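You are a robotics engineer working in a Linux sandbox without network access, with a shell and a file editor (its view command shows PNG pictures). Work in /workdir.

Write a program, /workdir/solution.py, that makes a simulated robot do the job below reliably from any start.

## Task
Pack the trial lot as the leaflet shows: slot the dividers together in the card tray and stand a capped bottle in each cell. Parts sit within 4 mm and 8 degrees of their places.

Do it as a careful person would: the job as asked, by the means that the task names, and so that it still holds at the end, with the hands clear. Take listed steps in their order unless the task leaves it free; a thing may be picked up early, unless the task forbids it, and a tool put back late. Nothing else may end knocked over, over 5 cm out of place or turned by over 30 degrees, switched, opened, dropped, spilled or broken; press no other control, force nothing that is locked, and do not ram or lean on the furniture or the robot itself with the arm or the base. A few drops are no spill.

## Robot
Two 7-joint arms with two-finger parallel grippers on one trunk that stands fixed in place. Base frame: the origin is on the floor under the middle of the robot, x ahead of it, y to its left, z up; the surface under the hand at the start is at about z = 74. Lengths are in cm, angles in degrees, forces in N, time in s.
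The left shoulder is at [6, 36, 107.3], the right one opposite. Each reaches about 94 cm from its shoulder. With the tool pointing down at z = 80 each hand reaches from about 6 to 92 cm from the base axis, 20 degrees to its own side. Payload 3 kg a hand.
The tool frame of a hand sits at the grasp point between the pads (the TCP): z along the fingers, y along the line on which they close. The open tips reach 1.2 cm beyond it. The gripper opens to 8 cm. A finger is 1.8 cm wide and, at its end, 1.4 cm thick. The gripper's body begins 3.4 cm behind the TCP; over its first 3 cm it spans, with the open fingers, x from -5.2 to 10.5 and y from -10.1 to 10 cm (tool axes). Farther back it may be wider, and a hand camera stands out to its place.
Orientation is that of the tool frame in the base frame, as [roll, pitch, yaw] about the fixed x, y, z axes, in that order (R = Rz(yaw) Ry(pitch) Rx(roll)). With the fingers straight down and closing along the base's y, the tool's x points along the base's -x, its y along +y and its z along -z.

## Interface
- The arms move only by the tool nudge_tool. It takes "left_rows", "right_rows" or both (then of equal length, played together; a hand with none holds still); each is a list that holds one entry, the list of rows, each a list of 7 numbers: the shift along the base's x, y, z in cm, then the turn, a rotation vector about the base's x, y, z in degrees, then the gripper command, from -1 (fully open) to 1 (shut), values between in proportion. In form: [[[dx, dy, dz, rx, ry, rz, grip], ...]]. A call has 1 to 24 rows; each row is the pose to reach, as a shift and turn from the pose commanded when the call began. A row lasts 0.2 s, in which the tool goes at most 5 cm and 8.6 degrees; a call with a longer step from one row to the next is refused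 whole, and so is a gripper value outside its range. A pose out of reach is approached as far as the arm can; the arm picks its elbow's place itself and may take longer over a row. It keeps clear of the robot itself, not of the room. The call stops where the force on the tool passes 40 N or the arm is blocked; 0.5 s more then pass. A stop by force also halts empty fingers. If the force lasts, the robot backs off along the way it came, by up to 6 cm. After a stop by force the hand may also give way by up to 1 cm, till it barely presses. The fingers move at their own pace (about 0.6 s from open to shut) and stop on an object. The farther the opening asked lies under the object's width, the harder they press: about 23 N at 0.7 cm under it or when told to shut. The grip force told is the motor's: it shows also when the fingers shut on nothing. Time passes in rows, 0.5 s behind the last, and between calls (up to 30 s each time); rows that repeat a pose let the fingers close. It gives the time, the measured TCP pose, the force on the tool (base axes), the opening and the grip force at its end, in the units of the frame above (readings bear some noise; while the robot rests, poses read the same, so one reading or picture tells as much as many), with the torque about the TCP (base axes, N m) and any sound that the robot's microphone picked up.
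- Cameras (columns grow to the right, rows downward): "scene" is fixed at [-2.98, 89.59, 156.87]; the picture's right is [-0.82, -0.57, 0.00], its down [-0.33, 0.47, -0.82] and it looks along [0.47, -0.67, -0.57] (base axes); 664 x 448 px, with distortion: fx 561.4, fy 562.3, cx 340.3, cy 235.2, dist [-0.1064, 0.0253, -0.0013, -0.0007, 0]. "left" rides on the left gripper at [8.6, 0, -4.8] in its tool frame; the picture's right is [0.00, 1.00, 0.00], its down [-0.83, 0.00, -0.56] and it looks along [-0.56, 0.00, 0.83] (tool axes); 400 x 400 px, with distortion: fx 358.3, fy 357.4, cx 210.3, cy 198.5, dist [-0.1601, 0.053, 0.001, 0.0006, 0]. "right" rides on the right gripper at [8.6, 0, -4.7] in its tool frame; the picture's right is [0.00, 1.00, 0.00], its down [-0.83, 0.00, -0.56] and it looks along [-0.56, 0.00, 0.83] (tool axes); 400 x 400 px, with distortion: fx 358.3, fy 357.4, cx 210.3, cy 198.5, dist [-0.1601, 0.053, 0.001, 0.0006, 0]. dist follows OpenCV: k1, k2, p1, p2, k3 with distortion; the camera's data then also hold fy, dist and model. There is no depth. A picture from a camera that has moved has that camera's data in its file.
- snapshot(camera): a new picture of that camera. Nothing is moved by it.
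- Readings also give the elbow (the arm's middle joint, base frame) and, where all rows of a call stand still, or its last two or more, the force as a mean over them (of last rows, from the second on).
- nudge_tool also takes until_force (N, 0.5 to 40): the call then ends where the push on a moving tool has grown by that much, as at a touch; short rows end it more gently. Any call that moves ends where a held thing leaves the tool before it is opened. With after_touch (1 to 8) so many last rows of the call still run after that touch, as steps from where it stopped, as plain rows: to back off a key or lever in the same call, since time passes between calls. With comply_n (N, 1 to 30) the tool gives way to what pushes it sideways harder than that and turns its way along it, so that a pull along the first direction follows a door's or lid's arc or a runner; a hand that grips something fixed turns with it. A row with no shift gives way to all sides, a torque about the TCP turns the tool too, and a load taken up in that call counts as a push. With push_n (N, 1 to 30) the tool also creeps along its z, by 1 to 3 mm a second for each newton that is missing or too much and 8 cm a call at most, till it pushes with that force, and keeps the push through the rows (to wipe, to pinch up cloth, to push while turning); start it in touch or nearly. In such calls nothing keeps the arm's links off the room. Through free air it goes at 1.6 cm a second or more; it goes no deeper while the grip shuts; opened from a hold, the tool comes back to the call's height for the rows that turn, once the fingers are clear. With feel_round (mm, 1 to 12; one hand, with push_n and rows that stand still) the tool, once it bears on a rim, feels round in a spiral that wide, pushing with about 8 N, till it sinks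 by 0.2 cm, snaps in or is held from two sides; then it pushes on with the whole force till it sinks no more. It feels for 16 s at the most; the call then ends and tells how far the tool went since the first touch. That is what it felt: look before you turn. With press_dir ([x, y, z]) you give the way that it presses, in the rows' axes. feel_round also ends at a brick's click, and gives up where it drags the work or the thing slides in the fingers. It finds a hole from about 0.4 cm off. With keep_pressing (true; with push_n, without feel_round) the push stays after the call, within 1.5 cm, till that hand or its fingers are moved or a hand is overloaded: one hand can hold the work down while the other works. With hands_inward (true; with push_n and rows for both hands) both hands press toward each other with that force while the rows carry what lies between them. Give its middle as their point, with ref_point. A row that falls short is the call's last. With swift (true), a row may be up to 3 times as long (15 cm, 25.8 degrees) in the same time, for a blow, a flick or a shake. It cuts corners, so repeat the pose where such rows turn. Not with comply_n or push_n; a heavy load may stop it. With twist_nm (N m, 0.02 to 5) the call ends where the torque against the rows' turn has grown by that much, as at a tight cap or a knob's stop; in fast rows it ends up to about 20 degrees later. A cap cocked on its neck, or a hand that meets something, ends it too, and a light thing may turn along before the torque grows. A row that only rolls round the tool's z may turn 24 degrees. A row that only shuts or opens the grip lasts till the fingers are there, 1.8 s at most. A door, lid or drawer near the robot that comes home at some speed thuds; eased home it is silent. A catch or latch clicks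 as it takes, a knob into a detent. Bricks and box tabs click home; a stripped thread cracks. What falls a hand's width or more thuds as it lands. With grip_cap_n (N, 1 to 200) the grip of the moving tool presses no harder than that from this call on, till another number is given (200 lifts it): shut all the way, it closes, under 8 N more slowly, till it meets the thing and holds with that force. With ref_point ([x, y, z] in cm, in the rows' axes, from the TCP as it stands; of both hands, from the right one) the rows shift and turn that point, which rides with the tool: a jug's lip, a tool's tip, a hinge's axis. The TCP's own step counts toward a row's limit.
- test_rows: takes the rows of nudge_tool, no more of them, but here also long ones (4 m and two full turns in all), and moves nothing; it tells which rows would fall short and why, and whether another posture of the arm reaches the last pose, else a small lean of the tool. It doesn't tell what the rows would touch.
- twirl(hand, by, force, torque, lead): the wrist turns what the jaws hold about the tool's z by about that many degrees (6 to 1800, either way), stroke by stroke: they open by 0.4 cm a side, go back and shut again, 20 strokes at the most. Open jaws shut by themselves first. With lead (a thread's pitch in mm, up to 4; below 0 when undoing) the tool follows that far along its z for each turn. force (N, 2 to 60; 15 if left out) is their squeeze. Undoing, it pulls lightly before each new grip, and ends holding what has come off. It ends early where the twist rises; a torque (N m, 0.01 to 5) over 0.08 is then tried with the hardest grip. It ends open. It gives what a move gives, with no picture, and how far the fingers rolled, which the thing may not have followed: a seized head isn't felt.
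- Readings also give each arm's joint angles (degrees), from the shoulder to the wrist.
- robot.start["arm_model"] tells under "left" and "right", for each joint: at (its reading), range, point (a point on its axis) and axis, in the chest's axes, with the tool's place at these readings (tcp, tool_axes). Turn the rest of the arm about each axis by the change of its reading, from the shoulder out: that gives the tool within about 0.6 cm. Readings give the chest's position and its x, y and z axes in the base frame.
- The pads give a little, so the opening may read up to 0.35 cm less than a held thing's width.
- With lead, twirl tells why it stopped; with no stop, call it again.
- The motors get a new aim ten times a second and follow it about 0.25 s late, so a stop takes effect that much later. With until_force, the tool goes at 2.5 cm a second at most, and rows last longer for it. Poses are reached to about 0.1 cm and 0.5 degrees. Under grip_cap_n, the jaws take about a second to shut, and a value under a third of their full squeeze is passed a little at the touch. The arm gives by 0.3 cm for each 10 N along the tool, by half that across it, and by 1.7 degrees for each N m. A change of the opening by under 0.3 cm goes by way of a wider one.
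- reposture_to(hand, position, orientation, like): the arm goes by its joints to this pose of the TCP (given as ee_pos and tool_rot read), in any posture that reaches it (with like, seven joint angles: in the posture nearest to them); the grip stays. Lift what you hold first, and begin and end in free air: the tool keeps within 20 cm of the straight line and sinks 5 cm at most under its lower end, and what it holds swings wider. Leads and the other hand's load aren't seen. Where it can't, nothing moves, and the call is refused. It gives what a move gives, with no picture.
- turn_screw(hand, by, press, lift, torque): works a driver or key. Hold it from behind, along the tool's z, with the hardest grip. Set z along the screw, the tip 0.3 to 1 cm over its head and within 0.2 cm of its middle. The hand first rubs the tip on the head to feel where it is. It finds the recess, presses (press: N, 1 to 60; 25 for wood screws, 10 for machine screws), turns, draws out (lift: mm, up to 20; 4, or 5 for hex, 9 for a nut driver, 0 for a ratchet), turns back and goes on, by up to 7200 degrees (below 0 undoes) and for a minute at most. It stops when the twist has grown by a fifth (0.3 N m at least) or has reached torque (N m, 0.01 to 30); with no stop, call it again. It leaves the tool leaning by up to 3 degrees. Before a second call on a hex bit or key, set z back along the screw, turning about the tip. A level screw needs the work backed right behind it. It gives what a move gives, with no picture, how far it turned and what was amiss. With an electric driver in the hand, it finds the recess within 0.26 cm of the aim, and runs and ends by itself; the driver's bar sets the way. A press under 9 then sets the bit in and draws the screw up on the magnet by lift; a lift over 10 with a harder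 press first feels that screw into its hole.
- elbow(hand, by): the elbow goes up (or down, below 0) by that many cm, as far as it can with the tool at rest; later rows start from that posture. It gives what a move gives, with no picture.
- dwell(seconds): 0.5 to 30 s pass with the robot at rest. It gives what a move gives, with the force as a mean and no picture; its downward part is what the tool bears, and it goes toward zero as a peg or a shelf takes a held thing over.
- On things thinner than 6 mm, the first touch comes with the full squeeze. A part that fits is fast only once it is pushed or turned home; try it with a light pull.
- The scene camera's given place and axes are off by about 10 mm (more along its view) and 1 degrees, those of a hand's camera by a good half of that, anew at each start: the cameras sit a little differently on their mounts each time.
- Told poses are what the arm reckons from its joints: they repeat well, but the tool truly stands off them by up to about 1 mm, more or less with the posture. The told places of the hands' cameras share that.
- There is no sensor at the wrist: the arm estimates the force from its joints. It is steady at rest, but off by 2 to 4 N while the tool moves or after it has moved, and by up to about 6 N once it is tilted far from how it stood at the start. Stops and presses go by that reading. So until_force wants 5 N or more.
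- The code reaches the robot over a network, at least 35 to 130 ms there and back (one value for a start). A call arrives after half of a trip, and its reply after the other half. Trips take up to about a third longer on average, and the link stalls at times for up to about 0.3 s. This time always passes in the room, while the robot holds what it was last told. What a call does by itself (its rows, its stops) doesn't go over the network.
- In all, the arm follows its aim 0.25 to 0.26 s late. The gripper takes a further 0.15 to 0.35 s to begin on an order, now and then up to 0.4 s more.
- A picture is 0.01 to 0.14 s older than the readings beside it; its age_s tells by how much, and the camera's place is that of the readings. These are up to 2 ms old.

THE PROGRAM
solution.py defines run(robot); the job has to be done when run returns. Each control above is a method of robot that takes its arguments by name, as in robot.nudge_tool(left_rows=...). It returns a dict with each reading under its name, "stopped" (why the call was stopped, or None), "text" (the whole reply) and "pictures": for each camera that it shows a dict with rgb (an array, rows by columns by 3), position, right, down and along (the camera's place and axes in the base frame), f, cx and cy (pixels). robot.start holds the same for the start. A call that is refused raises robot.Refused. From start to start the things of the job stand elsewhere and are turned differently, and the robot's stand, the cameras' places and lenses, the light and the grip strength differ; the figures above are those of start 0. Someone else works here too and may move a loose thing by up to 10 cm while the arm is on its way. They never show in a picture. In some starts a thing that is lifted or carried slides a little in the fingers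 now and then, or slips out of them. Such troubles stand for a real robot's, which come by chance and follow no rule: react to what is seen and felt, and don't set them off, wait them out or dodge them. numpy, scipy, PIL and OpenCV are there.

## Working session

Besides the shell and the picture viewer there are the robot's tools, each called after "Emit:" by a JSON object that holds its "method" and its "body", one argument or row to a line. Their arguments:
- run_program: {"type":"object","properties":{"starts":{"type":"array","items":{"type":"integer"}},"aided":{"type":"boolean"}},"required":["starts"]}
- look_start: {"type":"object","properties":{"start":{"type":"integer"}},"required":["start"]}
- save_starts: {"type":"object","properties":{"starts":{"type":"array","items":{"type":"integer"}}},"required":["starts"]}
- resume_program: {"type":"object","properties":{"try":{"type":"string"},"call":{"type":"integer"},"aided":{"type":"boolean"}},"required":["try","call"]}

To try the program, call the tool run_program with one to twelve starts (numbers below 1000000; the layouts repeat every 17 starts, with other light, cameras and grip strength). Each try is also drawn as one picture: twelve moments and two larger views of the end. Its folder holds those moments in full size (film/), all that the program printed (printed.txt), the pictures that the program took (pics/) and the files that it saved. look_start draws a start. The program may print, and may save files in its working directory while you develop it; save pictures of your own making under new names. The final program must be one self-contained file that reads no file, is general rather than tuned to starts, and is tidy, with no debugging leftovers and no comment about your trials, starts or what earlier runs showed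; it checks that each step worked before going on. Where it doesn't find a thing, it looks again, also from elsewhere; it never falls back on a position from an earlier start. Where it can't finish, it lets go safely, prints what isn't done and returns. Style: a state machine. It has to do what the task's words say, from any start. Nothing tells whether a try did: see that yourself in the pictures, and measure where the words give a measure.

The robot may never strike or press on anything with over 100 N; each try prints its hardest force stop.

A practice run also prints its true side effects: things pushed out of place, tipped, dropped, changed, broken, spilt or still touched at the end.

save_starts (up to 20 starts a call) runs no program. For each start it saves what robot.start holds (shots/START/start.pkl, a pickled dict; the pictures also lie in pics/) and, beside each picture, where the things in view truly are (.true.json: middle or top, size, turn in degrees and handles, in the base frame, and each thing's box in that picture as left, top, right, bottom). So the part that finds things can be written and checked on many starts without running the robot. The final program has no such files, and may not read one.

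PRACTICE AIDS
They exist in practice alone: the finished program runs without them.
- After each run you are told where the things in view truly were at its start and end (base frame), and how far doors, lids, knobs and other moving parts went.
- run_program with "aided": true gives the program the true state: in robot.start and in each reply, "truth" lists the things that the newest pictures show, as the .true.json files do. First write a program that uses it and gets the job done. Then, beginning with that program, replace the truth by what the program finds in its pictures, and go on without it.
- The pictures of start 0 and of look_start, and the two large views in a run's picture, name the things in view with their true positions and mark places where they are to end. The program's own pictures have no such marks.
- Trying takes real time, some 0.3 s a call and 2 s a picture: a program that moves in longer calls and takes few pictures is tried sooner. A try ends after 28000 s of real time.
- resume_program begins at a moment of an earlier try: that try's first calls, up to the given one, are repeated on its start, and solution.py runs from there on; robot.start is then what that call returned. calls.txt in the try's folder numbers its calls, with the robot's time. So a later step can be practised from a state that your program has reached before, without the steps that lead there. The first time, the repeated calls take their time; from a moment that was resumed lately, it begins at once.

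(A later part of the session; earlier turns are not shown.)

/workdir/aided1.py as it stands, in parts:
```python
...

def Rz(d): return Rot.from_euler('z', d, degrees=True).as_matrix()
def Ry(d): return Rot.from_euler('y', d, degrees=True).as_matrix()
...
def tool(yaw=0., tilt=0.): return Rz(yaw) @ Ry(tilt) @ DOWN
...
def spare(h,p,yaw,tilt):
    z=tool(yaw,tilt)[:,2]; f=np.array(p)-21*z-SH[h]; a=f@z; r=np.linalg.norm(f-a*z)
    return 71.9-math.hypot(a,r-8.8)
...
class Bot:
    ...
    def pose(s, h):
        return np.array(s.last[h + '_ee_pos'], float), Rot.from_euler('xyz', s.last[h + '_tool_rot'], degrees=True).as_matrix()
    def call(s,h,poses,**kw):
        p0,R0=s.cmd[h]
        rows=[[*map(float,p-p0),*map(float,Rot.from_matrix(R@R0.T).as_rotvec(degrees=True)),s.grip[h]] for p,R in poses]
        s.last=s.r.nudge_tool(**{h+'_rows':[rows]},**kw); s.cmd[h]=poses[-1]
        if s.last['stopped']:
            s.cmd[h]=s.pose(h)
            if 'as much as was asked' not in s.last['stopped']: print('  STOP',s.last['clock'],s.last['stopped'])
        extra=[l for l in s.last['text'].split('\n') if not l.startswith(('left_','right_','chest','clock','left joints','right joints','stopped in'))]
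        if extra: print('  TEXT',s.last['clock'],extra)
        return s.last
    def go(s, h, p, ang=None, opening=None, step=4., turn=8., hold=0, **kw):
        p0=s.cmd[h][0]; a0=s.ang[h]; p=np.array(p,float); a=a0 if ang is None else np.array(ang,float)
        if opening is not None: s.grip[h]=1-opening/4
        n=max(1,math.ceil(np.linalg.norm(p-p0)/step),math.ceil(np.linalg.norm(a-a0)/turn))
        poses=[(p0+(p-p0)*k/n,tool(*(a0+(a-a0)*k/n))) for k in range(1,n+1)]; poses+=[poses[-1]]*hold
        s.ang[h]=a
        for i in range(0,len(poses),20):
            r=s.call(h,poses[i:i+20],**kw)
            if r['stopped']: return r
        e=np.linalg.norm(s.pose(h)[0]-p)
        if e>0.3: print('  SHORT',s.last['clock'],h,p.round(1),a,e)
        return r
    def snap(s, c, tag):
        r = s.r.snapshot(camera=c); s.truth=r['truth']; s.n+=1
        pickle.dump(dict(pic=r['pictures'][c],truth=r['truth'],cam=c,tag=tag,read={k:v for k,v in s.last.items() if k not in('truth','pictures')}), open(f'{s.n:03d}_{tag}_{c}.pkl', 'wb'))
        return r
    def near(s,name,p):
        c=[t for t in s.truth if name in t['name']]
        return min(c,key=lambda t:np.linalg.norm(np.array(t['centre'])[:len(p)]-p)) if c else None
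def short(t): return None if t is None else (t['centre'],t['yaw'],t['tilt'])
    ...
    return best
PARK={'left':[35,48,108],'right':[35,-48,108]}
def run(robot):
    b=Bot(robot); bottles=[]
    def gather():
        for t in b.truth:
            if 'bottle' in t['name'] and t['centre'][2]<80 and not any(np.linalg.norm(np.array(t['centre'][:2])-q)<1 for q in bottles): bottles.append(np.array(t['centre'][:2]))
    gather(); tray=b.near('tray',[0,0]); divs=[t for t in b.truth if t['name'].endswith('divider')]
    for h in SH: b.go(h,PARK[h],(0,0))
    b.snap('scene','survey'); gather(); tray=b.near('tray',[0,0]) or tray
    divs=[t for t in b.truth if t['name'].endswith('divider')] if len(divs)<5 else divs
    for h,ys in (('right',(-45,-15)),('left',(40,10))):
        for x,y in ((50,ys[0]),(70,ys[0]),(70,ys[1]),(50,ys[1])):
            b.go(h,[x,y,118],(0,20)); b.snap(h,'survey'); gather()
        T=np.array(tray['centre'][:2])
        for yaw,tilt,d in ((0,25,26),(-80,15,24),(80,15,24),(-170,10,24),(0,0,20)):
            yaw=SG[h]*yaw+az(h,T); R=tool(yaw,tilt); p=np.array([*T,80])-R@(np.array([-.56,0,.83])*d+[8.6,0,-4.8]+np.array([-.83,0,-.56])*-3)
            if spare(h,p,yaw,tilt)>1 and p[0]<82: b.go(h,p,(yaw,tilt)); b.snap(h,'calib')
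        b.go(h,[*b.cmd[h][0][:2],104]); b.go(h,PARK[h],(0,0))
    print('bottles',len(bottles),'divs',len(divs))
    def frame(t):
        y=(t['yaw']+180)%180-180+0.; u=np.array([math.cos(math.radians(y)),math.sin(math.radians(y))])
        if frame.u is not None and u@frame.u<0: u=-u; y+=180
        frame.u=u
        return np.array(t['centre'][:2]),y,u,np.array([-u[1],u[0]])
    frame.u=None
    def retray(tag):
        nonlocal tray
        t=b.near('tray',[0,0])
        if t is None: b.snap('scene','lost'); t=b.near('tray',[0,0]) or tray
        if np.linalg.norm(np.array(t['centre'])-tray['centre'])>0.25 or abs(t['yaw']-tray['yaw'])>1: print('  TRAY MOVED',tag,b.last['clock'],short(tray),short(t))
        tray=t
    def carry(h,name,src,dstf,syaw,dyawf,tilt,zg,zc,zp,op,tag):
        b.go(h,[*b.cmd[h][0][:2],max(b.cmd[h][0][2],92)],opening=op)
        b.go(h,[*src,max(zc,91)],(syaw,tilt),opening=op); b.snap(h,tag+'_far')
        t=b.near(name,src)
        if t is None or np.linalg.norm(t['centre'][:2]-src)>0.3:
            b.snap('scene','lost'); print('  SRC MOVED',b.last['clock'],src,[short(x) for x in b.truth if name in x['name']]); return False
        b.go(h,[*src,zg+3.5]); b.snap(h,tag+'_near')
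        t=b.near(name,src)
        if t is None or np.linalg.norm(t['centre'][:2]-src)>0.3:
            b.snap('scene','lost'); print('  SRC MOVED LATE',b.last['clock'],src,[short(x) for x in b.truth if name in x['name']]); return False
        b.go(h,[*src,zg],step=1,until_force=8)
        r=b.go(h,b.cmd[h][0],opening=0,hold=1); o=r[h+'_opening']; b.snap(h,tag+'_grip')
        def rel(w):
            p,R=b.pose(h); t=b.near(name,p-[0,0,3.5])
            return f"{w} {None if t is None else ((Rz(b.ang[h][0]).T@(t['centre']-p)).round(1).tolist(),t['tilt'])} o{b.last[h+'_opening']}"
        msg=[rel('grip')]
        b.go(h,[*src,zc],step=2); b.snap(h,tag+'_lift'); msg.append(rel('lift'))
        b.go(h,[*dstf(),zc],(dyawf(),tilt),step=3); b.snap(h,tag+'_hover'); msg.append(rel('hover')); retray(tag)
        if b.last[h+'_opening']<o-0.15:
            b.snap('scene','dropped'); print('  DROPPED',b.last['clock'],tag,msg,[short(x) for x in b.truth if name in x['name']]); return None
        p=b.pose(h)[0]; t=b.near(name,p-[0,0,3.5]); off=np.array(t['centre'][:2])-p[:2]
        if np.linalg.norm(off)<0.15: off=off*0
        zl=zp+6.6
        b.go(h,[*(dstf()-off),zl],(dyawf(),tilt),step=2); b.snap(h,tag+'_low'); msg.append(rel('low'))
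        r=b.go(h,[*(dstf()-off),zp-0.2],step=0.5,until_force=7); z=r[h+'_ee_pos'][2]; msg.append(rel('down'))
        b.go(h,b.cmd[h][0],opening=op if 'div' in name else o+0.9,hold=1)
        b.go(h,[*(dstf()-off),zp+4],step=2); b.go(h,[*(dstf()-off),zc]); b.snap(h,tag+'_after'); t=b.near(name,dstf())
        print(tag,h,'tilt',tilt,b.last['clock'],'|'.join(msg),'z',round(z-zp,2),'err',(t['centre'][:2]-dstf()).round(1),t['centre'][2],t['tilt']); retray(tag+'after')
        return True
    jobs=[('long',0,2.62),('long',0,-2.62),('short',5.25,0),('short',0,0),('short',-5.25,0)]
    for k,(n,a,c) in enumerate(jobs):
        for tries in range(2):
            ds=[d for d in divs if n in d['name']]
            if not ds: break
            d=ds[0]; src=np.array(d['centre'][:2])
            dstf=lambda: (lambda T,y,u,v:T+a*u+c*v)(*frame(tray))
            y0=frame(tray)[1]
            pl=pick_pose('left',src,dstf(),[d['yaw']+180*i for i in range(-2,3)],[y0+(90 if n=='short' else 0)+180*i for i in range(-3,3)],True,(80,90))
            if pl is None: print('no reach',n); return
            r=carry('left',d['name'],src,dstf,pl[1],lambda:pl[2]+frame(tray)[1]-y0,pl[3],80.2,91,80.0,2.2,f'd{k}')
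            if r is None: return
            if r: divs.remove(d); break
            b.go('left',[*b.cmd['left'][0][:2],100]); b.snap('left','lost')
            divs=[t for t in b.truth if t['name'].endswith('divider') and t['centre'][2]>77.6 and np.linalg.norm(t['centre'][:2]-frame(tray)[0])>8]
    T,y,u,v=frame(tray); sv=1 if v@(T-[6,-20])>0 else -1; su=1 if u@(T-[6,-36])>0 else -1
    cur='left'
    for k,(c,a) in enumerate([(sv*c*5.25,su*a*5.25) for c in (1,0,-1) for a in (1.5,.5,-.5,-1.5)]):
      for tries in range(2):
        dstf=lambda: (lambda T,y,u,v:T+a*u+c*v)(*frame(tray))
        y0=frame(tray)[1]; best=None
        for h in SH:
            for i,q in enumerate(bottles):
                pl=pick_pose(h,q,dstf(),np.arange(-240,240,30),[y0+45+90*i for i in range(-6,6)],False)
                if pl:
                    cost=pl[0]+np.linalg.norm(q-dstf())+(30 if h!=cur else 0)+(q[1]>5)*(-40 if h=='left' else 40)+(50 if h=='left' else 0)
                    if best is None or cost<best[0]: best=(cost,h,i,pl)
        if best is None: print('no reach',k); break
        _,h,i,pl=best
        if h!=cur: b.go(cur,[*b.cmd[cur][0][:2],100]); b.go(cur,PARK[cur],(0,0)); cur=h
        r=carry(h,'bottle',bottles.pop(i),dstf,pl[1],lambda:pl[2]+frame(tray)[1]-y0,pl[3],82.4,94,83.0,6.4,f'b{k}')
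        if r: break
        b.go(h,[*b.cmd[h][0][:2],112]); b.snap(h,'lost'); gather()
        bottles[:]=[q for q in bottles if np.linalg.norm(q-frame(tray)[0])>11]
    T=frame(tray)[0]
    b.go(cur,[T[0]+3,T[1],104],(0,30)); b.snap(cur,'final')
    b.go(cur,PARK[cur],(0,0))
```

```bash
cd /workdir; python3 - <<'E'
s=open('aided1.py').read()
s=s.replace("def Rz(d)","LOG=open('log.txt','w')\ndef print(*a): LOG.write(' '.join(map(str,a))+'\\n'); LOG.flush()\ndef Rz(d)",1)
s=s.replace("        extra=[l for","        elif np.linalg.norm(s.pose(h)[0]-s.cmd[h][0])>0.4 or 'out of reach' in s.last['text']: s.cmd[h]=s.pose(h); s.last['stopped']='short'\n        extra=[l for")
s=s.replace("((50,ys[0]),(70,ys[0]),(70,ys[1]),(50,ys[1])):\n            b.go(h,[x,y,118],(0,20))","((45,ys[0]),(62,ys[0]),(62,ys[1]),(45,ys[1])):\n            b.go(h,[x,y,113],(0,20 if x<50 else 10))")
s=s.replace("if spare(h,p,yaw,tilt)>1 and p[0]<82","if spare(h,p,yaw,tilt)>2 and p[0]<82")
s=s.replace("PARK={'left':[35,48,108],'right':[35,-48,108]}","PARK={'left':[38,50,106],'right':[38,-50,106]}")
s=s.replace("for tries in range(2)","for tries in range(3)")
s=s.replace("if r: break\n        b.go(h,[*b.cmd[h][0][:2],112]); b.snap(h,'lost'); gather()","if r: break\n        gather(); b.go(h,[*b.cmd[h][0][:2],102]); b.snap(h,'lost'); b.snap('scene','lost'); bottles[:]=[q for q in bottles if not any(0.1<np.linalg.norm(np.array(t['centre'][:2])-q)<4 for t in b.truth if 'bottle' in t['name'])]; gather()")
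s=s.replace("t['centre'][2]<80 and not any","t['centre'][2]<78.8 and t['tilt']<10 and not any")
s=s.replace("        if best is None: print('no reach',k); break","        if best is None and not tries: b.snap('scene','lost'); gather(); continue\n        if best is None: print('no reach',k,len(bottles)); break")
open('aided1.py','w').write(s)
E
cp aided1.py solution.py; rm -rf runs/004*; df -h . | tail -1
```

```text
/dev/vda        252G  1.5G   80G   2% /
```

Emit:
{"method": "run_program", "body": {
  "starts": [0,1,4,5,6,7,8,9],
  "aided": true
}}

```text
start 0: the program crashed; ended at 400 s after 335 calls; force stops 0; side effects: none; picture: runs/005_start0/film.png
truly, at the start (base frame, cm): card tray middle [55.8, -2.1, 77.4], turned -76.0 degrees; short divider middle [54.3, 34.0, 77.7], turned -125.0 degrees; short divider middle [57.2, 32.0, 77.7], turned -125.0 degrees; short divider middle [60.2, 29.9, 77.7], turned -125.0 degrees; long divider middle [63.1, 27.8, 77.7], turned -125.0 degrees; long divider middle [66.1, 25.7, 77.7], turned -125.0 degrees; capped bottle middle [68.7, -28.7, 78.4], turned -97.0 degrees; capped bottle middle [49.2, -25.3, 78.4], turned -100.0 degrees; capped bottle middle [50.8, -42.1, 78.4], turned -82.0 degrees; capped bottle middle [58.8, -54.7, 78.4], turned 163.0 degrees; capped bottle middle [61.6, -37.2, 78.4], turned 2.0 degrees; capped bottle middle [69.5, -51.9, 78.4], turned 97.0 degrees; capped bottle middle [73.9, -14.4, 78.6], turned 38.0 degrees; capped bottle middle [86.3, -50.4, 78.4], turned 153.0 degrees; capped bottle middle [75.5, -32.3, 78.4], turned -9.0 degrees; capped bottle middle [83.5, -35.9, 78.4], turned -80.0 degrees
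truly, at the end (base frame, cm): card tray middle [55.8, -1.9, 77.4], turned -76.0 degrees; short divider middle [57.1, -7.0, 77.5], turned -166.0 degrees; short divider middle [55.9, -1.9, 77.5], turned -166.0 degrees; short divider middle [54.6, 3.2, 77.5], turned -166.0 degrees; long divider middle [58.4, -1.3, 77.5], turned 104.0 degrees; long divider middle [53.3, -2.6, 77.5], turned 104.0 degrees; capped bottle middle [61.6, -3.3, 79.0], turned -39.0 degrees; capped bottle middle [60.2, 1.8, 79.0], turned -70.0 degrees; capped bottle middle [56.5, -4.5, 79.0], turned -23.0 degrees; capped bottle middle [58.8, -54.7, 78.4], turned 163.0 degrees; capped bottle middle [53.9, 5.7, 79.0], turned 60.0 degrees; capped bottle middle [64.8, -19.4, 76.5], turned 153.0 degrees; capped bottle middle [59.1, 7.0, 79.0], turned 71.0 degrees; capped bottle middle [62.9, -8.3, 79.0], turned 50.0 degrees; capped bottle middle [55.1, 0.5, 79.0], turned -21.0 degrees; capped bottle middle [59.2, -15.1, 78.6], turned -85.0 degrees
Traceback (most recent call last):
  File "solution.py", line 159, in run
    gather(); b.go(h,[*b.cmd[h][0][:2],102]); b.snap(h,'lost'); b.snap('scene','lost'); bottles[:]=[q for q in bottles if not any(0.1<np.linalg.norm(np.array(t['centre'][:2])-q)<4 for t in b.truth if 'bottle' in t['name'])]; gather()
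              ~~~~^^^^^^^^^^^^^^^^^^^^^^^^^^
  File "solution.py", line 43, in go
    r=s.call(h,poses[i:i+20],**kw)
  File "solution.py", line 28, in call
    s.last=s.r.nudge_tool(**{h+'_rows':[rows]},**kw); s.cmd[h]=poses[-1]
           ~~~~~~~~~~~~~~^^^^^^^^^^^^^^^^^^^^^^^^^^^
Refused: row 1 steps farther than a row can; nothing moved

start 1: the program crashed; ended at 22 s after 16 calls; force stops 0; side effects: none; picture: runs/005_start1/film.png
truly, at the start (base frame, cm): card tray middle [62.9, 11.4, 77.4], turned -90.0 degrees; short divider middle [50.8, 37.6, 77.7], turned -80.0 degrees; short divider middle [54.4, 38.3, 77.7], turned -80.0 degrees; short divider middle [57.9, 38.9, 77.7], turned -80.0 degrees; long divider middle [61.5, 39.5, 77.7], turned -80.0 degrees; long divider middle [65.0, 40.1, 77.7], turned -80.0 degrees; capped bottle middle [48.5, 18.2, 78.5], turned -148.0 degrees; capped bottle middle [61.7, -12.3, 78.4], turned -23.0 degrees; capped bottle middle [51.3, -35.1, 78.4], turned 139.0 degrees; capped bottle middle [47.5, -3.9, 78.4], turned 158.0 degrees; capped bottle middle [85.7, -23.8, 78.4], turned -116.0 degrees; capped bottle middle [65.2, -25.8, 78.4], turned -66.0 degrees; capped bottle middle [68.4, -37.4, 78.4], turned -100.0 degrees; capped bottle middle [53.2, -15.5, 78.4], turned -84.0 degrees; capped bottle middle [73.1, -23.3, 78.4], turned 35.0 degrees; capped bottle middle [80.5, 4.7, 78.4], turned -84.0 degrees
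truly, at the end (base frame, cm): card tray middle [62.9, 11.4, 77.4], turned -90.0 degrees; short divider middle [50.8, 37.6, 77.7], turned -80.0 degrees; short divider middle [54.4, 38.3, 77.7], turned -80.0 degrees; short divider middle [57.9, 38.9, 77.7], turned -80.0 degrees; long divider middle [61.5, 39.5, 77.7], turned -80.0 degrees; long divider middle [65.0, 40.1, 77.7], turned -80.0 degrees; capped bottle middle [48.5, 18.2, 78.5], turned -148.0 degrees; capped bottle middle [61.7, -12.3, 78.4], turned -23.0 degrees; capped bottle middle [51.3, -35.1, 78.4], turned 139.0 degrees; capped bottle middle [65.2, -25.8, 78.4], turned -66.0 degrees; capped bottle middle [68.4, -37.4, 78.4], turned -100.0 degrees; capped bottle middle [53.2, -15.5, 78.4], turned -84.0 degrees; capped bottle middle [73.1, -23.3, 78.4], turned 35.0 degrees; capped bottle middle [80.5, 4.7, 78.4], turned -84.0 degrees; capped bottle middle [74.5, -6.8, 78.6], turned -157.0 degrees; divider stand middle [57.9, 38.9, 75.3], turned -80.0 degrees
Traceback (most recent call last):
  File "solution.py", line 82, in run
    if spare(h,p,yaw,tilt)>2 and p[0]<82: b.go(h,p,(yaw,tilt)); b.snap(h,'calib')
                                          ~~~~^^^^^^^^^^^^^^^^
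  File "solution.py", line 43, in go
    r=s.call(h,poses[i:i+20],**kw)
  File "solution.py", line 28, in call
    s.last=s.r.nudge_tool(**{h+'_rows':[rows]},**kw); s.cmd[h]=poses[-1]
           ~~~~~~~~~~~~~~^^^^^^^^^^^^^^^^^^^^^^^^^^^
Refused: row 1 steps farther than a row can; nothing moved

start 4: the program ran to its end; ended at 464 s after 357 calls; force stops 0; side effects: none; picture: runs/005_start4/film.png
truly, at the start (base frame, cm): card tray middle [51.7, 0.5, 77.4], turned -120.0 degrees; short divider middle [34.2, 28.3, 77.7], turned -83.0 degrees; short divider middle [37.8, 28.8, 77.7], turned -83.0 degrees; short divider middle [41.3, 29.2, 77.7], turned -83.0 degrees; long divider middle [44.9, 29.7, 77.7], turned -83.0 degrees; long divider middle [48.5, 30.1, 77.7], turned -83.0 degrees; capped bottle middle [43.9, -25.2, 78.4], turned -134.0 degrees; capped bottle middle [33.8, -35.2, 78.4], turned -71.0 degrees; capped bottle middle [32.0, -12.5, 78.4], turned 161.0 degrees; capped bottle middle [62.4, -32.1, 78.4], turned 61.0 degrees; capped bottle middle [34.2, -25.9, 78.4], turned -169.0 degrees; capped bottle middle [53.8, -18.4, 78.6], turned 9.0 degrees; capped bottle middle [63.9, -47.3, 78.4], turned 134.0 degrees; capped bottle middle [54.9, -40.0, 78.4], turned -111.0 degrees; capped bottle middle [35.2, -44.0, 78.4], turned -55.0 degrees; capped bottle middle [81.3, -32.8, 78.4], turned -161.0 degrees
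truly, at the end (base frame, cm): card tray middle [51.7, 0.5, 77.4], turned -120.0 degrees; short divider middle [49.1, -4.0, 77.5], turned -30.0 degrees; short divider middle [51.8, 0.5, 77.5], turned -30.0 degrees; short divider middle [54.3, 5.1, 77.5], turned -30.0 degrees; long divider middle [54.0, -0.8, 77.5], turned -119.0 degrees; long divider middle [49.5, 1.8, 77.5], turned -120.0 degrees; capped bottle middle [45.8, 0.7, 79.0], turned -42.0 degrees; capped bottle middle [54.9, -4.5, 79.0], turned -150.0 degrees; capped bottle middle [53.1, 2.8, 79.0], turned -63.0 degrees; capped bottle middle [57.5, 0.1, 79.0], turned 146.0 degrees; capped bottle middle [52.3, -8.9, 79.0], turned 76.0 degrees; capped bottle middle [55.6, 7.3, 79.0], turned 176.0 degrees; capped bottle middle [60.1, 4.7, 79.0], turned -6.0 degrees; capped bottle middle [48.4, 5.5, 79.0], turned 144.0 degrees; capped bottle middle [50.4, -1.7, 79.0], turned -90.0 degrees; capped bottle middle [51.0, 9.9, 79.0], turned -40.0 degrees

start 5: the program crashed; ended at 396 s after 315 calls; force stops 0; side effects: none; picture: runs/005_start5/film.png
truly, at the start (base frame, cm): card tray middle [58.9, 5.7, 77.4], turned -95.0 degrees; short divider middle [61.1, 32.9, 77.7], turned -61.0 degrees; short divider middle [64.3, 34.6, 77.7], turned -61.0 degrees; short divider middle [67.4, 36.4, 77.7], turned -61.0 degrees; long divider middle [70.6, 38.2, 77.7], turned -61.0 degrees; long divider middle [73.7, 39.9, 77.7], turned -61.0 degrees; capped bottle middle [48.9, -36.8, 78.4], turned -27.0 degrees; capped bottle middle [49.7, -16.7, 78.4], turned 157.0 degrees; capped bottle middle [42.1, -8.5, 78.4], turned 75.0 degrees; capped bottle middle [40.7, 1.3, 78.4], turned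 -104.0 degrees; capped bottle middle [66.6, -28.3, 78.4], turned 52.0 degrees; capped bottle middle [57.6, -33.9, 78.4], turned -9.0 degrees; capped bottle middle [73.7, 5.5, 78.5], turned -34.0 degrees; capped bottle middle [48.7, -46.7, 78.4], turned 163.0 degrees; capped bottle middle [86.4, -30.3, 78.4], turned 41.0 degrees; capped bottle middle [44.3, -25.2, 78.4], turned 37.0 degrees
truly, at the end (base frame, cm): card tray middle [59.1, 5.7, 77.4], turned -95.0 degrees; short divider middle [58.7, 0.5, 77.5], turned -5.0 degrees; short divider middle [59.1, 5.7, 77.5], turned -4.0 degrees; short divider middle [59.6, 10.8, 77.5], turned -4.0 degrees; long divider middle [61.7, 5.4, 77.5], turned -95.0 degrees; long divider middle [56.5, 5.8, 77.5], turned -95.0 degrees; capped bottle middle [64.2, 2.7, 79.0], turned 167.0 degrees; capped bottle middle [64.5, 7.9, 79.0], turned 85.0 degrees; capped bottle middle [63.6, -2.6, 79.0], turned -124.0 degrees; capped bottle middle [59.3, 8.3, 79.0], turned 92.0 degrees; capped bottle middle [58.9, 3.1, 79.0], turned 31.0 degrees; capped bottle middle [64.8, 13.1, 79.0], turned -54.0 degrees; capped bottle middle [44.7, -34.8, 76.4], turned -158.0 degrees; capped bottle middle [86.4, -30.3, 78.4], turned 41.0 degrees; capped bottle middle [59.8, 13.6, 79.0], turned 47.0 degrees; capped bottle middle [67.6, -16.6, 78.4], turned -167.0 degrees
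Traceback (most recent call last):
  File "solution.py", line 159, in run
    gather(); b.go(h,[*b.cmd[h][0][:2],102]); b.snap(h,'lost'); b.snap('scene','lost'); bottles[:]=[q for q in bottles if not any(0.1<np.linalg.norm(np.array(t['centre'][:2])-q)<4 for t in b.truth if 'bottle' in t['name'])]; gather()
              ~~~~^^^^^^^^^^^^^^^^^^^^^^^^^^
  File "solution.py", line 43, in go
    r=s.call(h,poses[i:i+20],**kw)
  File "solution.py", line 28, in call
    s.last=s.r.nudge_tool(**{h+'_rows':[rows]},**kw); s.cmd[h]=poses[-1]
           ~~~~~~~~~~~~~~^^^^^^^^^^^^^^^^^^^^^^^^^^^
Refused: row 1 steps farther than a row can; nothing moved

start 6: the program ran to its end; ended at 449 s after 337 calls; force stops 0; side effects: none; picture: runs/005_start6/film.png
truly, at the start (base frame, cm): card tray middle [47.8, 17.7, 77.4], turned 172.0 degrees; short divider middle [53.9, 42.4, 77.7], turned -86.0 degrees; short divider middle [57.4, 42.7, 77.7], turned -86.0 degrees; short divider middle [61.0, 43.0, 77.7], turned -86.0 degrees; long divider middle [64.6, 43.2, 77.7], turned -86.0 degrees; long divider middle [68.2, 43.5, 77.7], turned -86.0 degrees; capped bottle middle [40.7, -32.1, 78.4], turned 20.0 degrees; capped bottle middle [36.6, 0.9, 78.4], turned -50.0 degrees; capped bottle middle [49.4, -35.5, 78.4], turned 62.0 degrees; capped bottle middle [45.9, -11.8, 78.4], turned 68.0 degrees; capped bottle middle [47.3, -22.0, 78.4], turned 179.0 degrees; capped bottle middle [40.6, -23.7, 78.4], turned 78.0 degrees; capped bottle middle [57.8, -37.9, 78.4], turned 58.0 degrees; capped bottle middle [56.2, -24.8, 78.4], turned -81.0 degrees; capped bottle middle [62.5, -14.1, 78.4], turned -26.0 degrees; capped bottle middle [72.3, 6.5, 78.4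], turned -144.0 degrees
truly, at the end (base frame, cm): card tray middle [47.9, 17.6, 77.4], turned 172.0 degrees; short divider middle [53.1, 16.9, 77.5], turned -99.0 degrees; short divider middle [47.9, 17.6, 77.5], turned -98.0 degrees; short divider middle [42.7, 18.3, 77.5], turned -98.0 degrees; long divider middle [48.3, 20.2, 77.5], turned -8.0 degrees; long divider middle [47.5, 15.0, 77.5], turned -8.0 degrees; capped bottle middle [40.2, 18.8, 79.0], turned 57.0 degrees; capped bottle middle [51.2, 22.6, 79.0], turned -73.0 degrees; capped bottle middle [54.7, 11.3, 79.0], turned 98.0 degrees; capped bottle middle [46.1, 23.3, 79.0], turned 75.0 degrees; capped bottle middle [55.7, 16.6, 79.0], turned -174.0 degrees; capped bottle middle [50.5, 17.3, 79.0], turned 85.0 degrees; capped bottle middle [49.7, 12.0, 79.0], turned 95.0 degrees; capped bottle middle [45.2, 18.1, 79.0], turned -74.0 degrees; capped bottle middle [41.0, 24.0, 79.0], turned -19.0 degrees; capped bottle middle [56.4, 21.8, 79.0], turned -167.0 degrees

start 7: the program ran to its end; ended at 417 s after 337 calls; force stops 0; side effects: none; picture: runs/005_start7/film.png
truly, at the start (base frame, cm): card tray middle [57.0, 3.4, 77.4], turned 91.0 degrees; short divider middle [44.2, 25.1, 77.7], turned -65.0 degrees; short divider middle [47.5, 26.6, 77.7], turned -65.0 degrees; short divider middle [50.7, 28.1, 77.7], turned -65.0 degrees; long divider middle [54.0, 29.6, 77.7], turned -65.0 degrees; long divider middle [57.3, 31.1, 77.7], turned -65.0 degrees; capped bottle middle [38.0, 6.9, 78.4], turned -28.0 degrees; capped bottle middle [50.0, -31.2, 78.4], turned -99.0 degrees; capped bottle middle [41.2, -23.0, 78.4], turned -96.0 degrees; capped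 bottle middle [41.6, -6.8, 78.6], turned 180.0 degrees; capped bottle middle [56.0, -19.4, 78.4], turned 176.0 degrees; capped bottle middle [61.4, -39.1, 78.4], turned 114.0 degrees; capped bottle middle [48.0, -21.1, 78.4], turned -97.0 degrees; capped bottle middle [40.0, -35.8, 78.4], turned 39.0 degrees; capped bottle middle [70.2, -20.4, 78.4], turned -94.0 degrees; capped bottle middle [46.0, -47.1, 78.4], turned -55.0 degrees
truly, at the end (base frame, cm): card tray middle [57.0, 3.5, 77.4], turned 91.0 degrees; short divider middle [57.2, -1.8, 77.5], turned 1.0 degrees; short divider middle [57.1, 3.5, 77.5], turned 1.0 degrees; short divider middle [57.0, 8.8, 77.5], turned 1.0 degrees; long divider middle [59.7, 3.6, 77.5], turned -89.0 degrees; long divider middle [54.4, 3.5, 77.5], turned -89.0 degrees; capped bottle middle [62.1, 11.5, 79.0], turned -42.0 degrees; capped bottle middle [57.0, 0.7, 79.0], turned -53.0 degrees; capped bottle middle [56.9, 6.1, 79.0], turned -80.0 degrees; capped bottle middle [62.3, 6.3, 79.0], turned -165.0 degrees; capped bottle middle [62.2, 0.9, 79.0], turned -168.0 degrees; capped bottle middle [51.5, 11.2, 79.0], turned 160.0 degrees; capped bottle middle [56.8, 11.4, 79.0], turned -78.0 degrees; capped bottle middle [57.1, -4.3, 79.0], turned 85.0 degrees; capped bottle middle [62.4, -4.2, 79.0], turned -78.0 degrees; capped bottle middle [51.7, 6.1, 79.0], turned -9.0 degrees

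start 8: the program crashed; ended at 429 s after 346 calls; force stops 0; side effects: none; picture: runs/005_start8/film.png
truly, at the start (base frame, cm): card tray middle [60.8, 9.5, 77.4], turned -113.0 degrees; short divider middle [51.5, 33.8, 77.7], turned -57.0 degrees; short divider middle [54.5, 35.8, 77.7], turned -57.0 degrees; long divider middle [57.5, 37.7, 77.7], turned -57.0 degrees; long divider middle [60.5, 39.7, 77.7], turned -57.0 degrees; capped bottle middle [40.2, 11.8, 78.4], turned -82.0 degrees; capped bottle middle [45.3, -30.4, 78.4], turned 151.0 degrees; capped bottle middle [61.9, -28.1, 78.4], turned -88.0 degrees; capped bottle middle [48.9, -16.4, 78.4], turned 33.0 degrees; capped bottle middle [59.7, -20.2, 78.4], turned 155.0 degrees; capped bottle middle [51.9, -40.9, 78.4], turned 61.0 degrees; capped bottle middle [56.7, -10.1, 78.6], turned 176.0 degrees; capped bottle middle [42.4, -44.8, 78.4], turned 6.0 degrees; capped bottle middle [70.7, -39.4, 78.4], turned -23.0 degrees; capped bottle middle [76.9, -13.3, 78.4], turned 31.0 degrees; capped bottle middle [69.3, -28.2, 78.4], turned 0.0 degrees
truly, at the end (base frame, cm): card tray middle [60.8, 9.4, 77.4], turned -113.0 degrees; short divider middle [58.8, 4.6, 77.5], turned -23.0 degrees; short divider middle [60.8, 9.4, 77.5], turned -23.0 degrees; short divider middle [62.9, 14.2, 77.5], turned -23.0 degrees; long divider middle [63.2, 8.3, 77.5], turned -113.0 degrees; long divider middle [58.4, 10.4, 77.5], turned -113.0 degrees; capped bottle middle [68.7, 14.6, 79.0], turned -30.0 degrees; capped bottle middle [59.7, 7.0, 79.0], turned 172.0 degrees; capped bottle middle [61.9, 11.9, 79.0], turned -66.0 degrees; capped bottle middle [62.5, 0.0,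 79.0], turned 25.0 degrees; capped bottle middle [63.8, 16.6, 79.0], turned 147.0 degrees; capped bottle middle [59.0, 18.6, 79.0], turned 83.0 degrees; capped bottle middle [66.7, 9.7, 79.0], turned 168.0 degrees; capped bottle middle [56.9, 13.8, 79.0], turned 28.0 degrees; capped bottle middle [57.6, 2.2, 79.0], turned 0.0 degrees; capped bottle middle [64.6, 5.0, 79.0], turned 22.0 degrees
Traceback (most recent call last):
  File "solution.py", line 163, in run
    b.go(cur,PARK[cur],(0,0))
    ~~~~^^^^^^^^^^^^^^^^^^^^^
  File "solution.py", line 43, in go
    r=s.call(h,poses[i:i+20],**kw)
  File "solution.py", line 28, in call
    s.last=s.r.nudge_tool(**{h+'_rows':[rows]},**kw); s.cmd[h]=poses[-1]
           ~~~~~~~~~~~~~~^^^^^^^^^^^^^^^^^^^^^^^^^^^
Refused: row 1 steps farther than a row can; nothing moved

start 9: the program ran to its end; ended at 452 s after 377 calls; force stops 0; side effects: none; picture: runs/005_start9/film.png
truly, at the start (base frame, cm): card tray middle [57.1, 11.6, 77.4], turned 89.0 degrees; short divider middle [58.4, 43.9, 77.7], turned -94.0 degrees; short divider middle [62.0, 43.6, 77.7], turned -94.0 degrees; short divider middle [65.6, 43.4, 77.7], turned -94.0 degrees; long divider middle [69.2, 43.2, 77.7], turned -94.0 degrees; long divider middle [72.8, 42.9, 77.7], turned -94.0 degrees; capped bottle middle [42.1, -9.1, 78.4], turned 128.0 degrees; capped bottle middle [43.4, 10.2, 78.5], turned 12.0 degrees; capped bottle middle [50.8, -34.8, 78.4], turned -1.0 degrees; capped bottle middle [81.1, -26.6, 78.4], turned 155.0 degrees; capped bottle middle [71.5, -21.1, 78.4], turned 26.0 degrees; capped bottle middle [42.3, -17.2, 78.4], turned -165.0 degrees; capped bottle middle [75.6, 19.0, 78.4], turned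 -162.0 degrees; capped bottle middle [51.0, -16.8, 78.4], turned 35.0 degrees; capped bottle middle [67.3, -33.7, 78.4], turned 85.0 degrees; capped bottle middle [78.6, -7.9, 78.4], turned -46.0 degrees
truly, at the end (base frame, cm): card tray middle [57.2, 11.6, 77.4], turned 89.0 degrees; short divider middle [57.2, 6.3, 77.5], turned 179.0 degrees; short divider middle [57.3, 11.5, 77.5], turned 179.0 degrees; short divider middle [57.4, 16.8, 77.5], turned 179.0 degrees; long divider middle [59.9, 11.5, 77.5], turned -91.0 degrees; long divider middle [54.6, 11.6, 77.5], turned -91.0 degrees; capped bottle middle [57.3, 19.5, 79.0], turned 142.0 degrees; capped bottle middle [62.7, 14.0, 79.0], turned -4.0 degrees; capped bottle middle [51.9, 9.0, 79.0], turned -162.0 degrees; capped bottle middle [57.2, 8.9, 79.0], turned 40.0 degrees; capped bottle middle [62.6, 19.3, 79.0], turned -177.0 degrees; capped bottle middle [52.0, 14.3, 79.0], turned 129.0 degrees; capped bottle middle [62.4, 8.9, 79.0], turned -32.0 degrees; capped bottle middle [52.2, 19.6, 79.0], turned -134.0 degrees; capped bottle middle [59.7, -13.6, 78.4], turned -75.0 degrees; divider stand middle [65.5, 43.4, 75.3], turned -94.0 degrees
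```

```bash
cd /workdir; cat > summ1.py <<'E'
import re,sys,glob
for d in sys.argv[1:]:
    print('==',d)
    for l in open(d+'/log.txt'):
        l=l.rstrip()
        m=re.match(r'([bd]\d+) (\w+) tilt (\d+) ([\d.]+) (.*) z ([-\d.]+) err \[(.*)\] ([\d.]+) (\d+)',l)
        if m:
            st=[x for x in m.group(5).split('|')[:4]]
            v=[re.findall(r'[-\d.]+',x) for x in st]
            try:
                v=[[float(a) for a in x] for x in v]
                odd=any(abs(x[0]-v[0][0])>0.15 or abs(x[1]-v[0][1])>0.15 or abs(x[2]-v[0][2])>0.15 or x[3]>2 for x in v) or abs(float(m.group(6)))>0.15
            except Exception: odd=True
            if odd: print(l[:260])
        else: print(l[:230])
E
python3 summ1.py runs/005_start*
```

```text
== runs/005_start0
bottles 11 divs 5
d1 left tilt 0 118.0 grip ([0.0, -0.0, -2.5], 0) o0.27|lift ([0.1, 0.0, -2.5], 0) o0.27|hover ([-0.0, 0.0, -3.1], 0) o0.27|low ([0.0, 0.0, -3.0], 0) o0.27|down ([0.0, 5.2, -3.1], 0) o0.27 z 0.57 err [0. 0.] 77.5 0
  STOP 197.9 stopped in row 6 (right hand): the held thing left the tool; the commanded pose is now the measured one
  DROPPED 200.3 b0 ['grip ([0.0, -0.0, -3.8], 0) o3.98', 'lift ([-0.0, 0.0, -15.2], 0) o0.0', 'hover ([-10.7, -23.5, -15.4], 0) o0.0'] [([68.7, -28.7, 78.4], -97.0, 0), ([49.2, -25.3, 78.4], -100.0, 0), ([50.8, -42.1, 78.4], -82.0
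  SRC MOVED LATE 248.0 [ 68.7 -28.7] [([62.2, -30.3, 78.4], -98.0, 0), ([60.2, 1.6, 79.0], -70.0, 0), ([50.8, -42.1, 78.4], -82.0, 0), ([58.8, -54.7, 78.4], 163.0, 0), ([61.6, -37.2, 78.4], 2.0, 0), ([69.5, -51.9, 78.4], 97.0, 0),
b7 right tilt 0 385.4 grip ([0.1, 0.0, -4.0], 0) o3.98|lift ([0.1, 0.0, -4.0], 0) o3.98|hover ([-3.6, 3.7, -14.9], 0) o3.98|low ([0.0, -0.0, -4.0], 0) o3.98|down ([-0.1, -0.0, 2.8], 0) o3.98 z -0.24 err [5.1 1.4] 79.0 0
  STOP 399.9 stopped in row 16 (right hand): the held thing left the tool; the commanded pose is now the measured one
  TEXT 399.9 ['heard: thud']
  DROPPED 399.9 b8 ['grip ([0.1, -0.0, -4.0], 0) o3.98', 'lift ([0.0, -0.0, -4.0], 0) o3.98', 'hover ([0.9, -3.7, -15.4], 0) o0.0'] [([61.6, -3.3, 79.0], -39.0, 0), ([60.2, 1.8, 79.0], -70.0, 0), ([56.5, -4.5, 79.0], -23.0, 0), ([
== runs/005_start1
  TEXT 21.6 ['right hand out of reach, approached as far as the arm can: row 10 (row 10: the arm is stretched; short by 0.3 cm and 8.0 degrees)']
== runs/005_start4
bottles 11 divs 5
  TEXT 128.5 ['left hand out of reach, approached as far as the arm can: row 4 (row 4: joint 4 at its end (1 is at the shoulder); short by 0.8 cm and 0.0 degrees)']
d2 left tilt 0 143.2 grip ([0.1, 0.0, -3.2], 0) o0.25|lift ([-0.0, -0.0, -3.2], 0) o0.25|hover ([0.1, 0.1, -3.2], 0) o0.25|low ([0.1, 0.1, -3.3], 0) o0.25|down ([0.0, 0.1, 2.7], 0) o0.25 z 0.75 err [0.1 0. ] 77.5 0
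d3 left tilt 0 166.5 grip ([0.0, -0.0, -2.5], 0) o0.25|lift ([-0.0, 0.0, -2.5], 0) o0.25|hover ([0.0, 0.1, -2.7], 0) o0.25|low ([-0.0, 0.1, -3.3], 0) o0.25|down ([0.0, -5.2, -3.3], 0) o0.25 z 0.84 err [0.1 0. ] 77.5 0
b5 right tilt 0 331.3 grip ([0.0, 0.0, -4.0], 0) o4.0|lift ([0.1, -0.0, -3.9], 0) o3.98|hover ([0.0, -0.0, -4.4], 0) o3.98|low ([0.1, -0.1, -4.4], 0) o3.98|down ([3.6, -3.7, -4.4], 0) o3.98 z 0.4 err [0.1 0. ] 79.0 0
b6 right tilt 0 354.6 grip ([0.0, 0.0, -4.0], 0) o4.03|lift ([0.0, 0.0, -4.0], 0) o4.03|hover ([0.1, 0.0, -4.0], 0) o3.98|low ([0.2, -0.0, -4.0], 0) o3.98|down ([3.8, 3.7, -4.0], 0) o3.98 z 0.01 err [0.  0.1] 79.0 0
no reach 11 0
== runs/005_start5
bottles 11 divs 5
d1 left tilt 0 123.3 grip ([-0.1, 0.1, -2.5], 0) o0.27|lift ([0.0, 0.0, -2.5], 0) o0.27|hover ([0.1, 0.0, -2.9], 0) o0.27|low ([0.0, 0.1, -2.9], 0) o0.27|down ([-0.1, 5.3, -2.9], 0) o0.27 z 0.43 err [ 0. -0.] 77.5 0
d2 left tilt 0 146.3 grip ([0.1, 0.1, -2.5], 0) o0.24|lift ([0.1, 0.1, -2.5], 0) o0.24|hover ([0.1, -0.1, -2.5], 0) o0.24|low ([0.2, -0.0, -2.5], 0) o0.24|down ([0.3, -0.1, 4.1], 0) o0.24 z 0.0 err [0.2 0. ] 77.5 0
d3 left tilt 0 166.9 grip ([-0.0, 0.1, -2.5], 0) o0.24|lift ([-0.0, 0.1, -2.4], 0) o0.24|hover ([-0.0, -0.0, -2.4], 0) o0.24|low ([0.0, -0.0, -3.1], 0) o0.24|down ([0.0, -5.2, -3.1], 0) o0.24 z 0.6 err [0.1 0. ] 77.5 0
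d4 left tilt 0 188.1 grip ([0.0, 0.1, -2.5], 0) o0.24|lift ([0.1, 0.1, -2.5], 0) o0.24|hover ([0.0, -0.1, -2.5], 0) o0.24|low ([0.1, -0.0, -2.6], 0) o0.24|down ([0.0, -5.2, -2.5], 0) o0.24 z 0.0 err [ 0.1 -0. ] 77.5 0
b0 left tilt 0 209.2 grip ([0.0, -0.0, -3.8], 4) o4.02|lift ([0.0, -0.0, -3.9], 4) o4.02|hover ([0.0, -0.0, -3.9], 4) o4.02|low ([0.0, -0.0, -3.9], 4) o4.02|down ([-0.0, -0.1, 2.8], 4) o4.02 z -0.05 err [-0.2  0.1] 79.0 0
  SRC MOVED 218.5 [ 67.6 -16.6] [([48.9, -36.8, 78.4], -27.0, 0), ([49.7, -16.7, 78.4], 157.0, 0), ([42.1, -8.5, 78.4], 75.0, 0), ([40.7, 1.3, 78.4], -104.0, 0), ([66.6, -28.3, 78.4], 52.0, 0), ([57.6, -33.9, 78.4], -9.0, 0), ([64
b4 right tilt 0 311.1 grip ([0.0, 0.1, -4.0], 0) o3.97|lift ([-0.0, 0.0, -4.0], 0) o3.97|hover ([-0.1, 0.0, -4.0], 0) o3.97|low ([-0.0, -0.1, -4.0], 0) o3.97|down ([3.5, -3.5, -3.9], 0) o3.97 z -0.06 err [0.  0.1] 79.0 0
  STOP 395.9 stopped in row 7 (right hand): the held thing left the tool; the commanded pose is now the measured one
  TEXT 395.9 ['heard: thud']
  DROPPED 395.9 b8 ['grip ([0.1, 0.0, -4.0], 0) o3.97', 'lift ([0.1, 0.0, -4.0], 0) o3.97', 'hover ([-5.4, 1.8, -17.6], 90) o0.0'] [([64.2, 2.7, 79.0], 167.0, 0), ([64.5, 7.9, 79.0], 85.0, 0), ([63.6, -2.6, 79.0], -124.0, 0), ([59
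== runs/005_start6
bottles 10 divs 5
d4 left tilt 0 189.1 grip ([0.0, -0.0, -2.5], 0) o0.22|lift ([0.1, 0.0, -2.5], 0) o0.22|hover ([0.1, 0.0, -2.3], 1) o0.22|low ([0.1, 0.0, -2.5], 1) o0.22|down ([0.0, 5.2, -2.5], 0) o0.22 z 0.01 err [-0.  -0.1] 77.5 0
b1 right tilt 0 244.9 grip ([-0.0, 0.1, -3.9], 0) o3.98|lift ([-0.0, 0.0, -3.9], 0) o3.98|hover ([0.0, 0.0, -4.0], 0) o3.98|low ([0.0, 0.1, -4.1], 0) o3.98|down ([3.7, -3.7, -4.0], 0) o3.98 z -0.05 err [-0.   0.1] 79.0 0
b2 right tilt 0 268.4 grip ([-0.0, 0.0, -4.0], 0) o3.96|lift ([0.0, -0.0, -4.0], 0) o3.96|hover ([0.0, -0.0, -3.8], 1) o3.96|low ([-0.0, 0.0, -3.9], 1) o3.96|down ([3.7, -3.7, -4.0], 0) o3.96 z 0.0 err [-0.  0.] 79.0 0
b7 right tilt 0 391.6 grip ([-0.0, -0.1, -4.0], 1) o4.0|lift ([-0.1, -0.1, -4.0], 1) o4.0|hover ([-0.0, 0.1, -4.0], 1) o4.0|low ([-0.1, -0.0, -4.0], 1) o4.0|down ([3.5, -3.6, -3.9], 0) o4.0 z -0.06 err [0.1 0. ] 79.0 0
no reach 10 0
no reach 11 0
== runs/005_start7
bottles 10 divs 5
b1 right tilt 0 231.0 grip ([0.0, -0.0, -3.8], 0) o3.98|lift ([0.1, 0.1, -3.7], 0) o3.98|hover ([0.1, 0.1, -3.7], 0) o3.98|low ([0.0, 0.0, -3.8], 0) o3.98|down ([3.6, 3.6, -3.8], 0) o3.98 z -0.22 err [0.1 0.1] 79.0 0
b2 right tilt 0 251.3 grip ([-0.0, -0.0, -4.0], 0) o3.94|lift ([-0.0, 0.0, -4.0], 0) o3.94|hover ([0.0, 0.1, -4.6], 0) o3.94|low ([0.0, 0.0, -4.6], 0) o3.92|down ([0.0, 0.1, 1.5], 0) o3.92 z 0.52 err [-0.1 -0.1] 79.0 0
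b4 right tilt 0 293.2 grip ([0.0, 0.1, -4.0], 0) o3.96|lift ([0.0, 0.0, -4.0], 0) o3.96|hover ([0.1, 0.0, -4.0], 0) o3.96|low ([0.1, 0.0, -4.1], 0) o3.96|down ([3.7, -3.8, -4.3], 0) o3.94 z 0.3 err [-0.1  0. ] 79.0 0
no reach 10 0
no reach 11 0
== runs/005_start8
bottles 11 divs 5
b1 right tilt 0 228.4 grip ([-0.0, -0.0, -3.8], 0) o4.0|lift ([0.0, 0.0, -3.8], 0) o4.0|hover ([0.0, 0.0, -3.8], 0) o4.0|low ([0.0, 0.0, -3.8], 0) o4.0|down ([3.7, 3.7, -3.8], 0) o4.0 z -0.19 err [ 0.  -0.1] 79.0 0
  SRC MOVED 324.3 [ 69.3 -28.2] [([68.7, 14.6, 79.0], -30.0, 0), ([45.3, -30.4, 78.4], 151.0, 0), ([61.9, 11.9, 79.0], -66.0, 0), ([62.5, 0.0, 79.0], 25.0, 0), ([63.8, 16.6, 79.0], 147.0, 0), ([51.9, -40.9, 78.4], 61.0, 0), ([66.7
no reach 10 0
no reach 11 0
  TEXT 429.0 ['right hand out of reach, approached as far as the arm can: row 4 (row 4: the arm is stretched; short by 1.7 cm and 5.0 degrees)']
== runs/005_start9
bottles 12 divs 5
b1 left tilt 0 225.3 grip ([0.0, 0.1, -3.9], 3) o4.02|lift ([0.1, 0.1, -3.8], 3) o4.02|hover ([0.0, 0.0, -3.9], 3) o4.02|low ([0.1, 0.1, -3.8], 3) o4.02|down ([-3.8, 3.7, -3.9], 0) o4.02 z -0.07 err [ 0.3 -0. ] 79.0 0
  SRC MOVED 233.7 [ 59.7 -13.6] [([42.1, -9.1, 78.4], 128.0, 0), ([62.7, 14.0, 79.0], -4.0, 0), ([50.8, -34.8, 78.4], -1.0, 0), ([81.1, -26.6, 78.4], 155.0, 0), ([71.5, -21.1, 78.4], 26.0, 0), ([42.3, -17.2, 78.4], -165.0, 0), ([6
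  SRC MOVED 371.7 [ 42.4 -30.9] [([57.3, 19.5, 79.0], 142.0, 0), ([62.7, 14.0, 79.0], -4.0, 0), ([57.1, 3.7, 79.0], 42.0, 0), ([81.1, -26.6, 78.4], 155.0, 0), ([57.2, 8.9, 79.0], 40.0, 0), ([62.6, 19.3, 79.0], -177.0, 0), ([67.3, 
  SRC MOVED 375.8 [ 59.7 -13.6] [([57.3, 19.5, 79.0], 142.0, 0), ([62.7, 14.0, 79.0], -4.0, 0), ([57.1, 3.7, 79.0], 42.0, 0), ([81.1, -26.6, 78.4], 155.0, 0), ([57.2, 8.9, 79.0], 40.0, 0), ([62.6, 19.3, 79.0], -177.0, 0), ([62.4, 
no reach 11 0
  TEXT 447.5 ['right hand out of reach, approached as far as the arm can: row 6 (row 6: the arm is stretched; short by 0.3 cm and 1.0 degrees)']
```

```bash
cd /workdir; mkdir -p data; mv runs/005_* data/; python3 - <<'E'
s=open('aided1.py').read()
# robust resync of angles after an early stop
s=s.replace("            if r['stopped']: return r\n","""            if r['stopped']:
                R=s.pose(h)[1]; k=min(range(n+1),key=lambda k:np.abs(tool(*(a0+(a-a0)*k/n))-R).sum()); s.ang[h]=a0+(a-a0)*k/n
                return r
""")
s=s.replace("def go(s, h, p, ang=None, opening=None, step=4., turn=8.","def go(s, h, p, ang=None, opening=None, step=4., turn=7.")
s=s.replace("        s.ang[h]=a\n","        s.ang[h]=a; poses=[(p0,tool(*a0))]*int(np.abs(tool(*a0)-s.cmd[h][1]).sum()>0.02)+poses\n")
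a=s.index("    for h,ys in (('right'"); e=s.index("    print('bottles'")
s=s[:a]+"""    for x,y in ((45,-45),(62,-45),(62,-15),(45,-10)):
        b.go('right',[x,y,113],(0,20 if x<50 else 10)); b.snap('right','survey'); gather()
    b.go('right',PARK['right'],(0,0))
"""+s[e:]
a=s.index("    def carry("); e=s.index("    jobs=")
s=s[:a]+'''    def carry(h,name,src,dstf,syaw,dyawf,tilt,zg,zc,zp,op,tag):
        b.go(h,[*b.cmd[h][0][:2],max(b.cmd[h][0][2],92)],opening=op)
        b.go(h,[*src,max(zc,91)],(syaw,tilt),opening=op)
        b.go(h,[*src,zg+3.5],hold=2); b.snap(h,tag+'_near')
        t=b.near(name,src)
        if t is None or np.linalg.norm(t['centre'][:2]-src)>0.3:
            b.snap('scene','lost'); print('  SRC MOVED',b.last['clock'],tag,src,short(b.near(name,src))); return False
        b.go(h,[*src,zg],step=1,until_force=8)
        r=b.go(h,b.cmd[h][0],opening=0,hold=1); o=r[h+'_opening']; t0=b.last['clock']
        def rel(w):
            b.truth=b.last['truth']
            p,R=b.pose(h); t=b.near(name,p-[0,0,3.5])
            return f"{w} {None if t is None else ((Rz(b.ang[h][0]).T@(t['centre']-p)).round(1).tolist(),t['tilt'])} o{b.last[h+'_opening']}"
        def dropped(w):
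            if b.last[h+'_opening']<o-0.15 or 'left the tool' in b.last['text']:
                p=b.pose(h)[0]; tt=b.last['clock']-t0; b.go(h,p+[0,0,3],hold=8); b.snap(h,'dropped'); own=b.truth; b.snap('scene','dropped')
                print('  DROPPED',tag,w,'after',round(tt,1),'src',src,'tcp',p,'dst',dstf().round(1),msg,set(str(short(x)) for x in b.truth+own if x['tilt']>5 or (name in x['name'] and np.linalg.norm(x['centre'][:2]-p[:2])<5))); return True
        msg=[rel('grip')]
        b.go(h,[*src,zc],step=2); msg.append(rel('lift'))
        if dropped('lift'): return None
        b.go(h,[*dstf(),zc],(dyawf(),tilt),step=3); msg.append(rel('hover'))
        if dropped('carry'): return None
        b.snap(h,tag+'_hover'); retray(tag)
        zl=zp+7.2
        b.go(h,[*dstf(),zl],(dyawf(),tilt),step=2); msg.append(rel('low'))
        if dropped('low'): return None
        r=b.go(h,[*dstf(),zp-0.1],step=0.5,until_force=7); z=r[h+'_ee_pos'][2]; msg.append(rel('down'))
        if dropped('down'): return True
        b.go(h,b.cmd[h][0],opening=op if 'div' in name else o+0.9,hold=1)
        b.go(h,[*dstf(),zc]); b.truth=b.last['truth']; t=b.near(name,dstf())
        print(tag,h,'tilt',tilt,b.last['clock'],'|'.join(msg),'z',round(z-zp,2),'err',(t['centre'][:2]-dstf()).round(1),t['centre'][2],t['tilt'])
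        return True
'''+s[e:]
s=s.replace("80.2,91,80.0,2.2","79.6,89,79.4,2.2").replace("82.4,94,83.0,6.4","82.2,93.5,82.8,6.4")
s=s.replace("            if r is None: return\n            if r: divs","            if r is not False: divs")
s=s.replace("if pl is None: print('no reach',n); return","if pl is None: print('no reach',n); break")
a=s.index("    T=frame(tray)[0]\n    b.go(cur,[T[0]+3")
s=s[:a]
s=s.replace("if best is None and not tries: b.snap('scene','lost'); gather(); continue\n","if best is None: break\n")
open('aided2.py','w').write(s)
E
cp aided2.py solution.py
```

```text
(no output)
```

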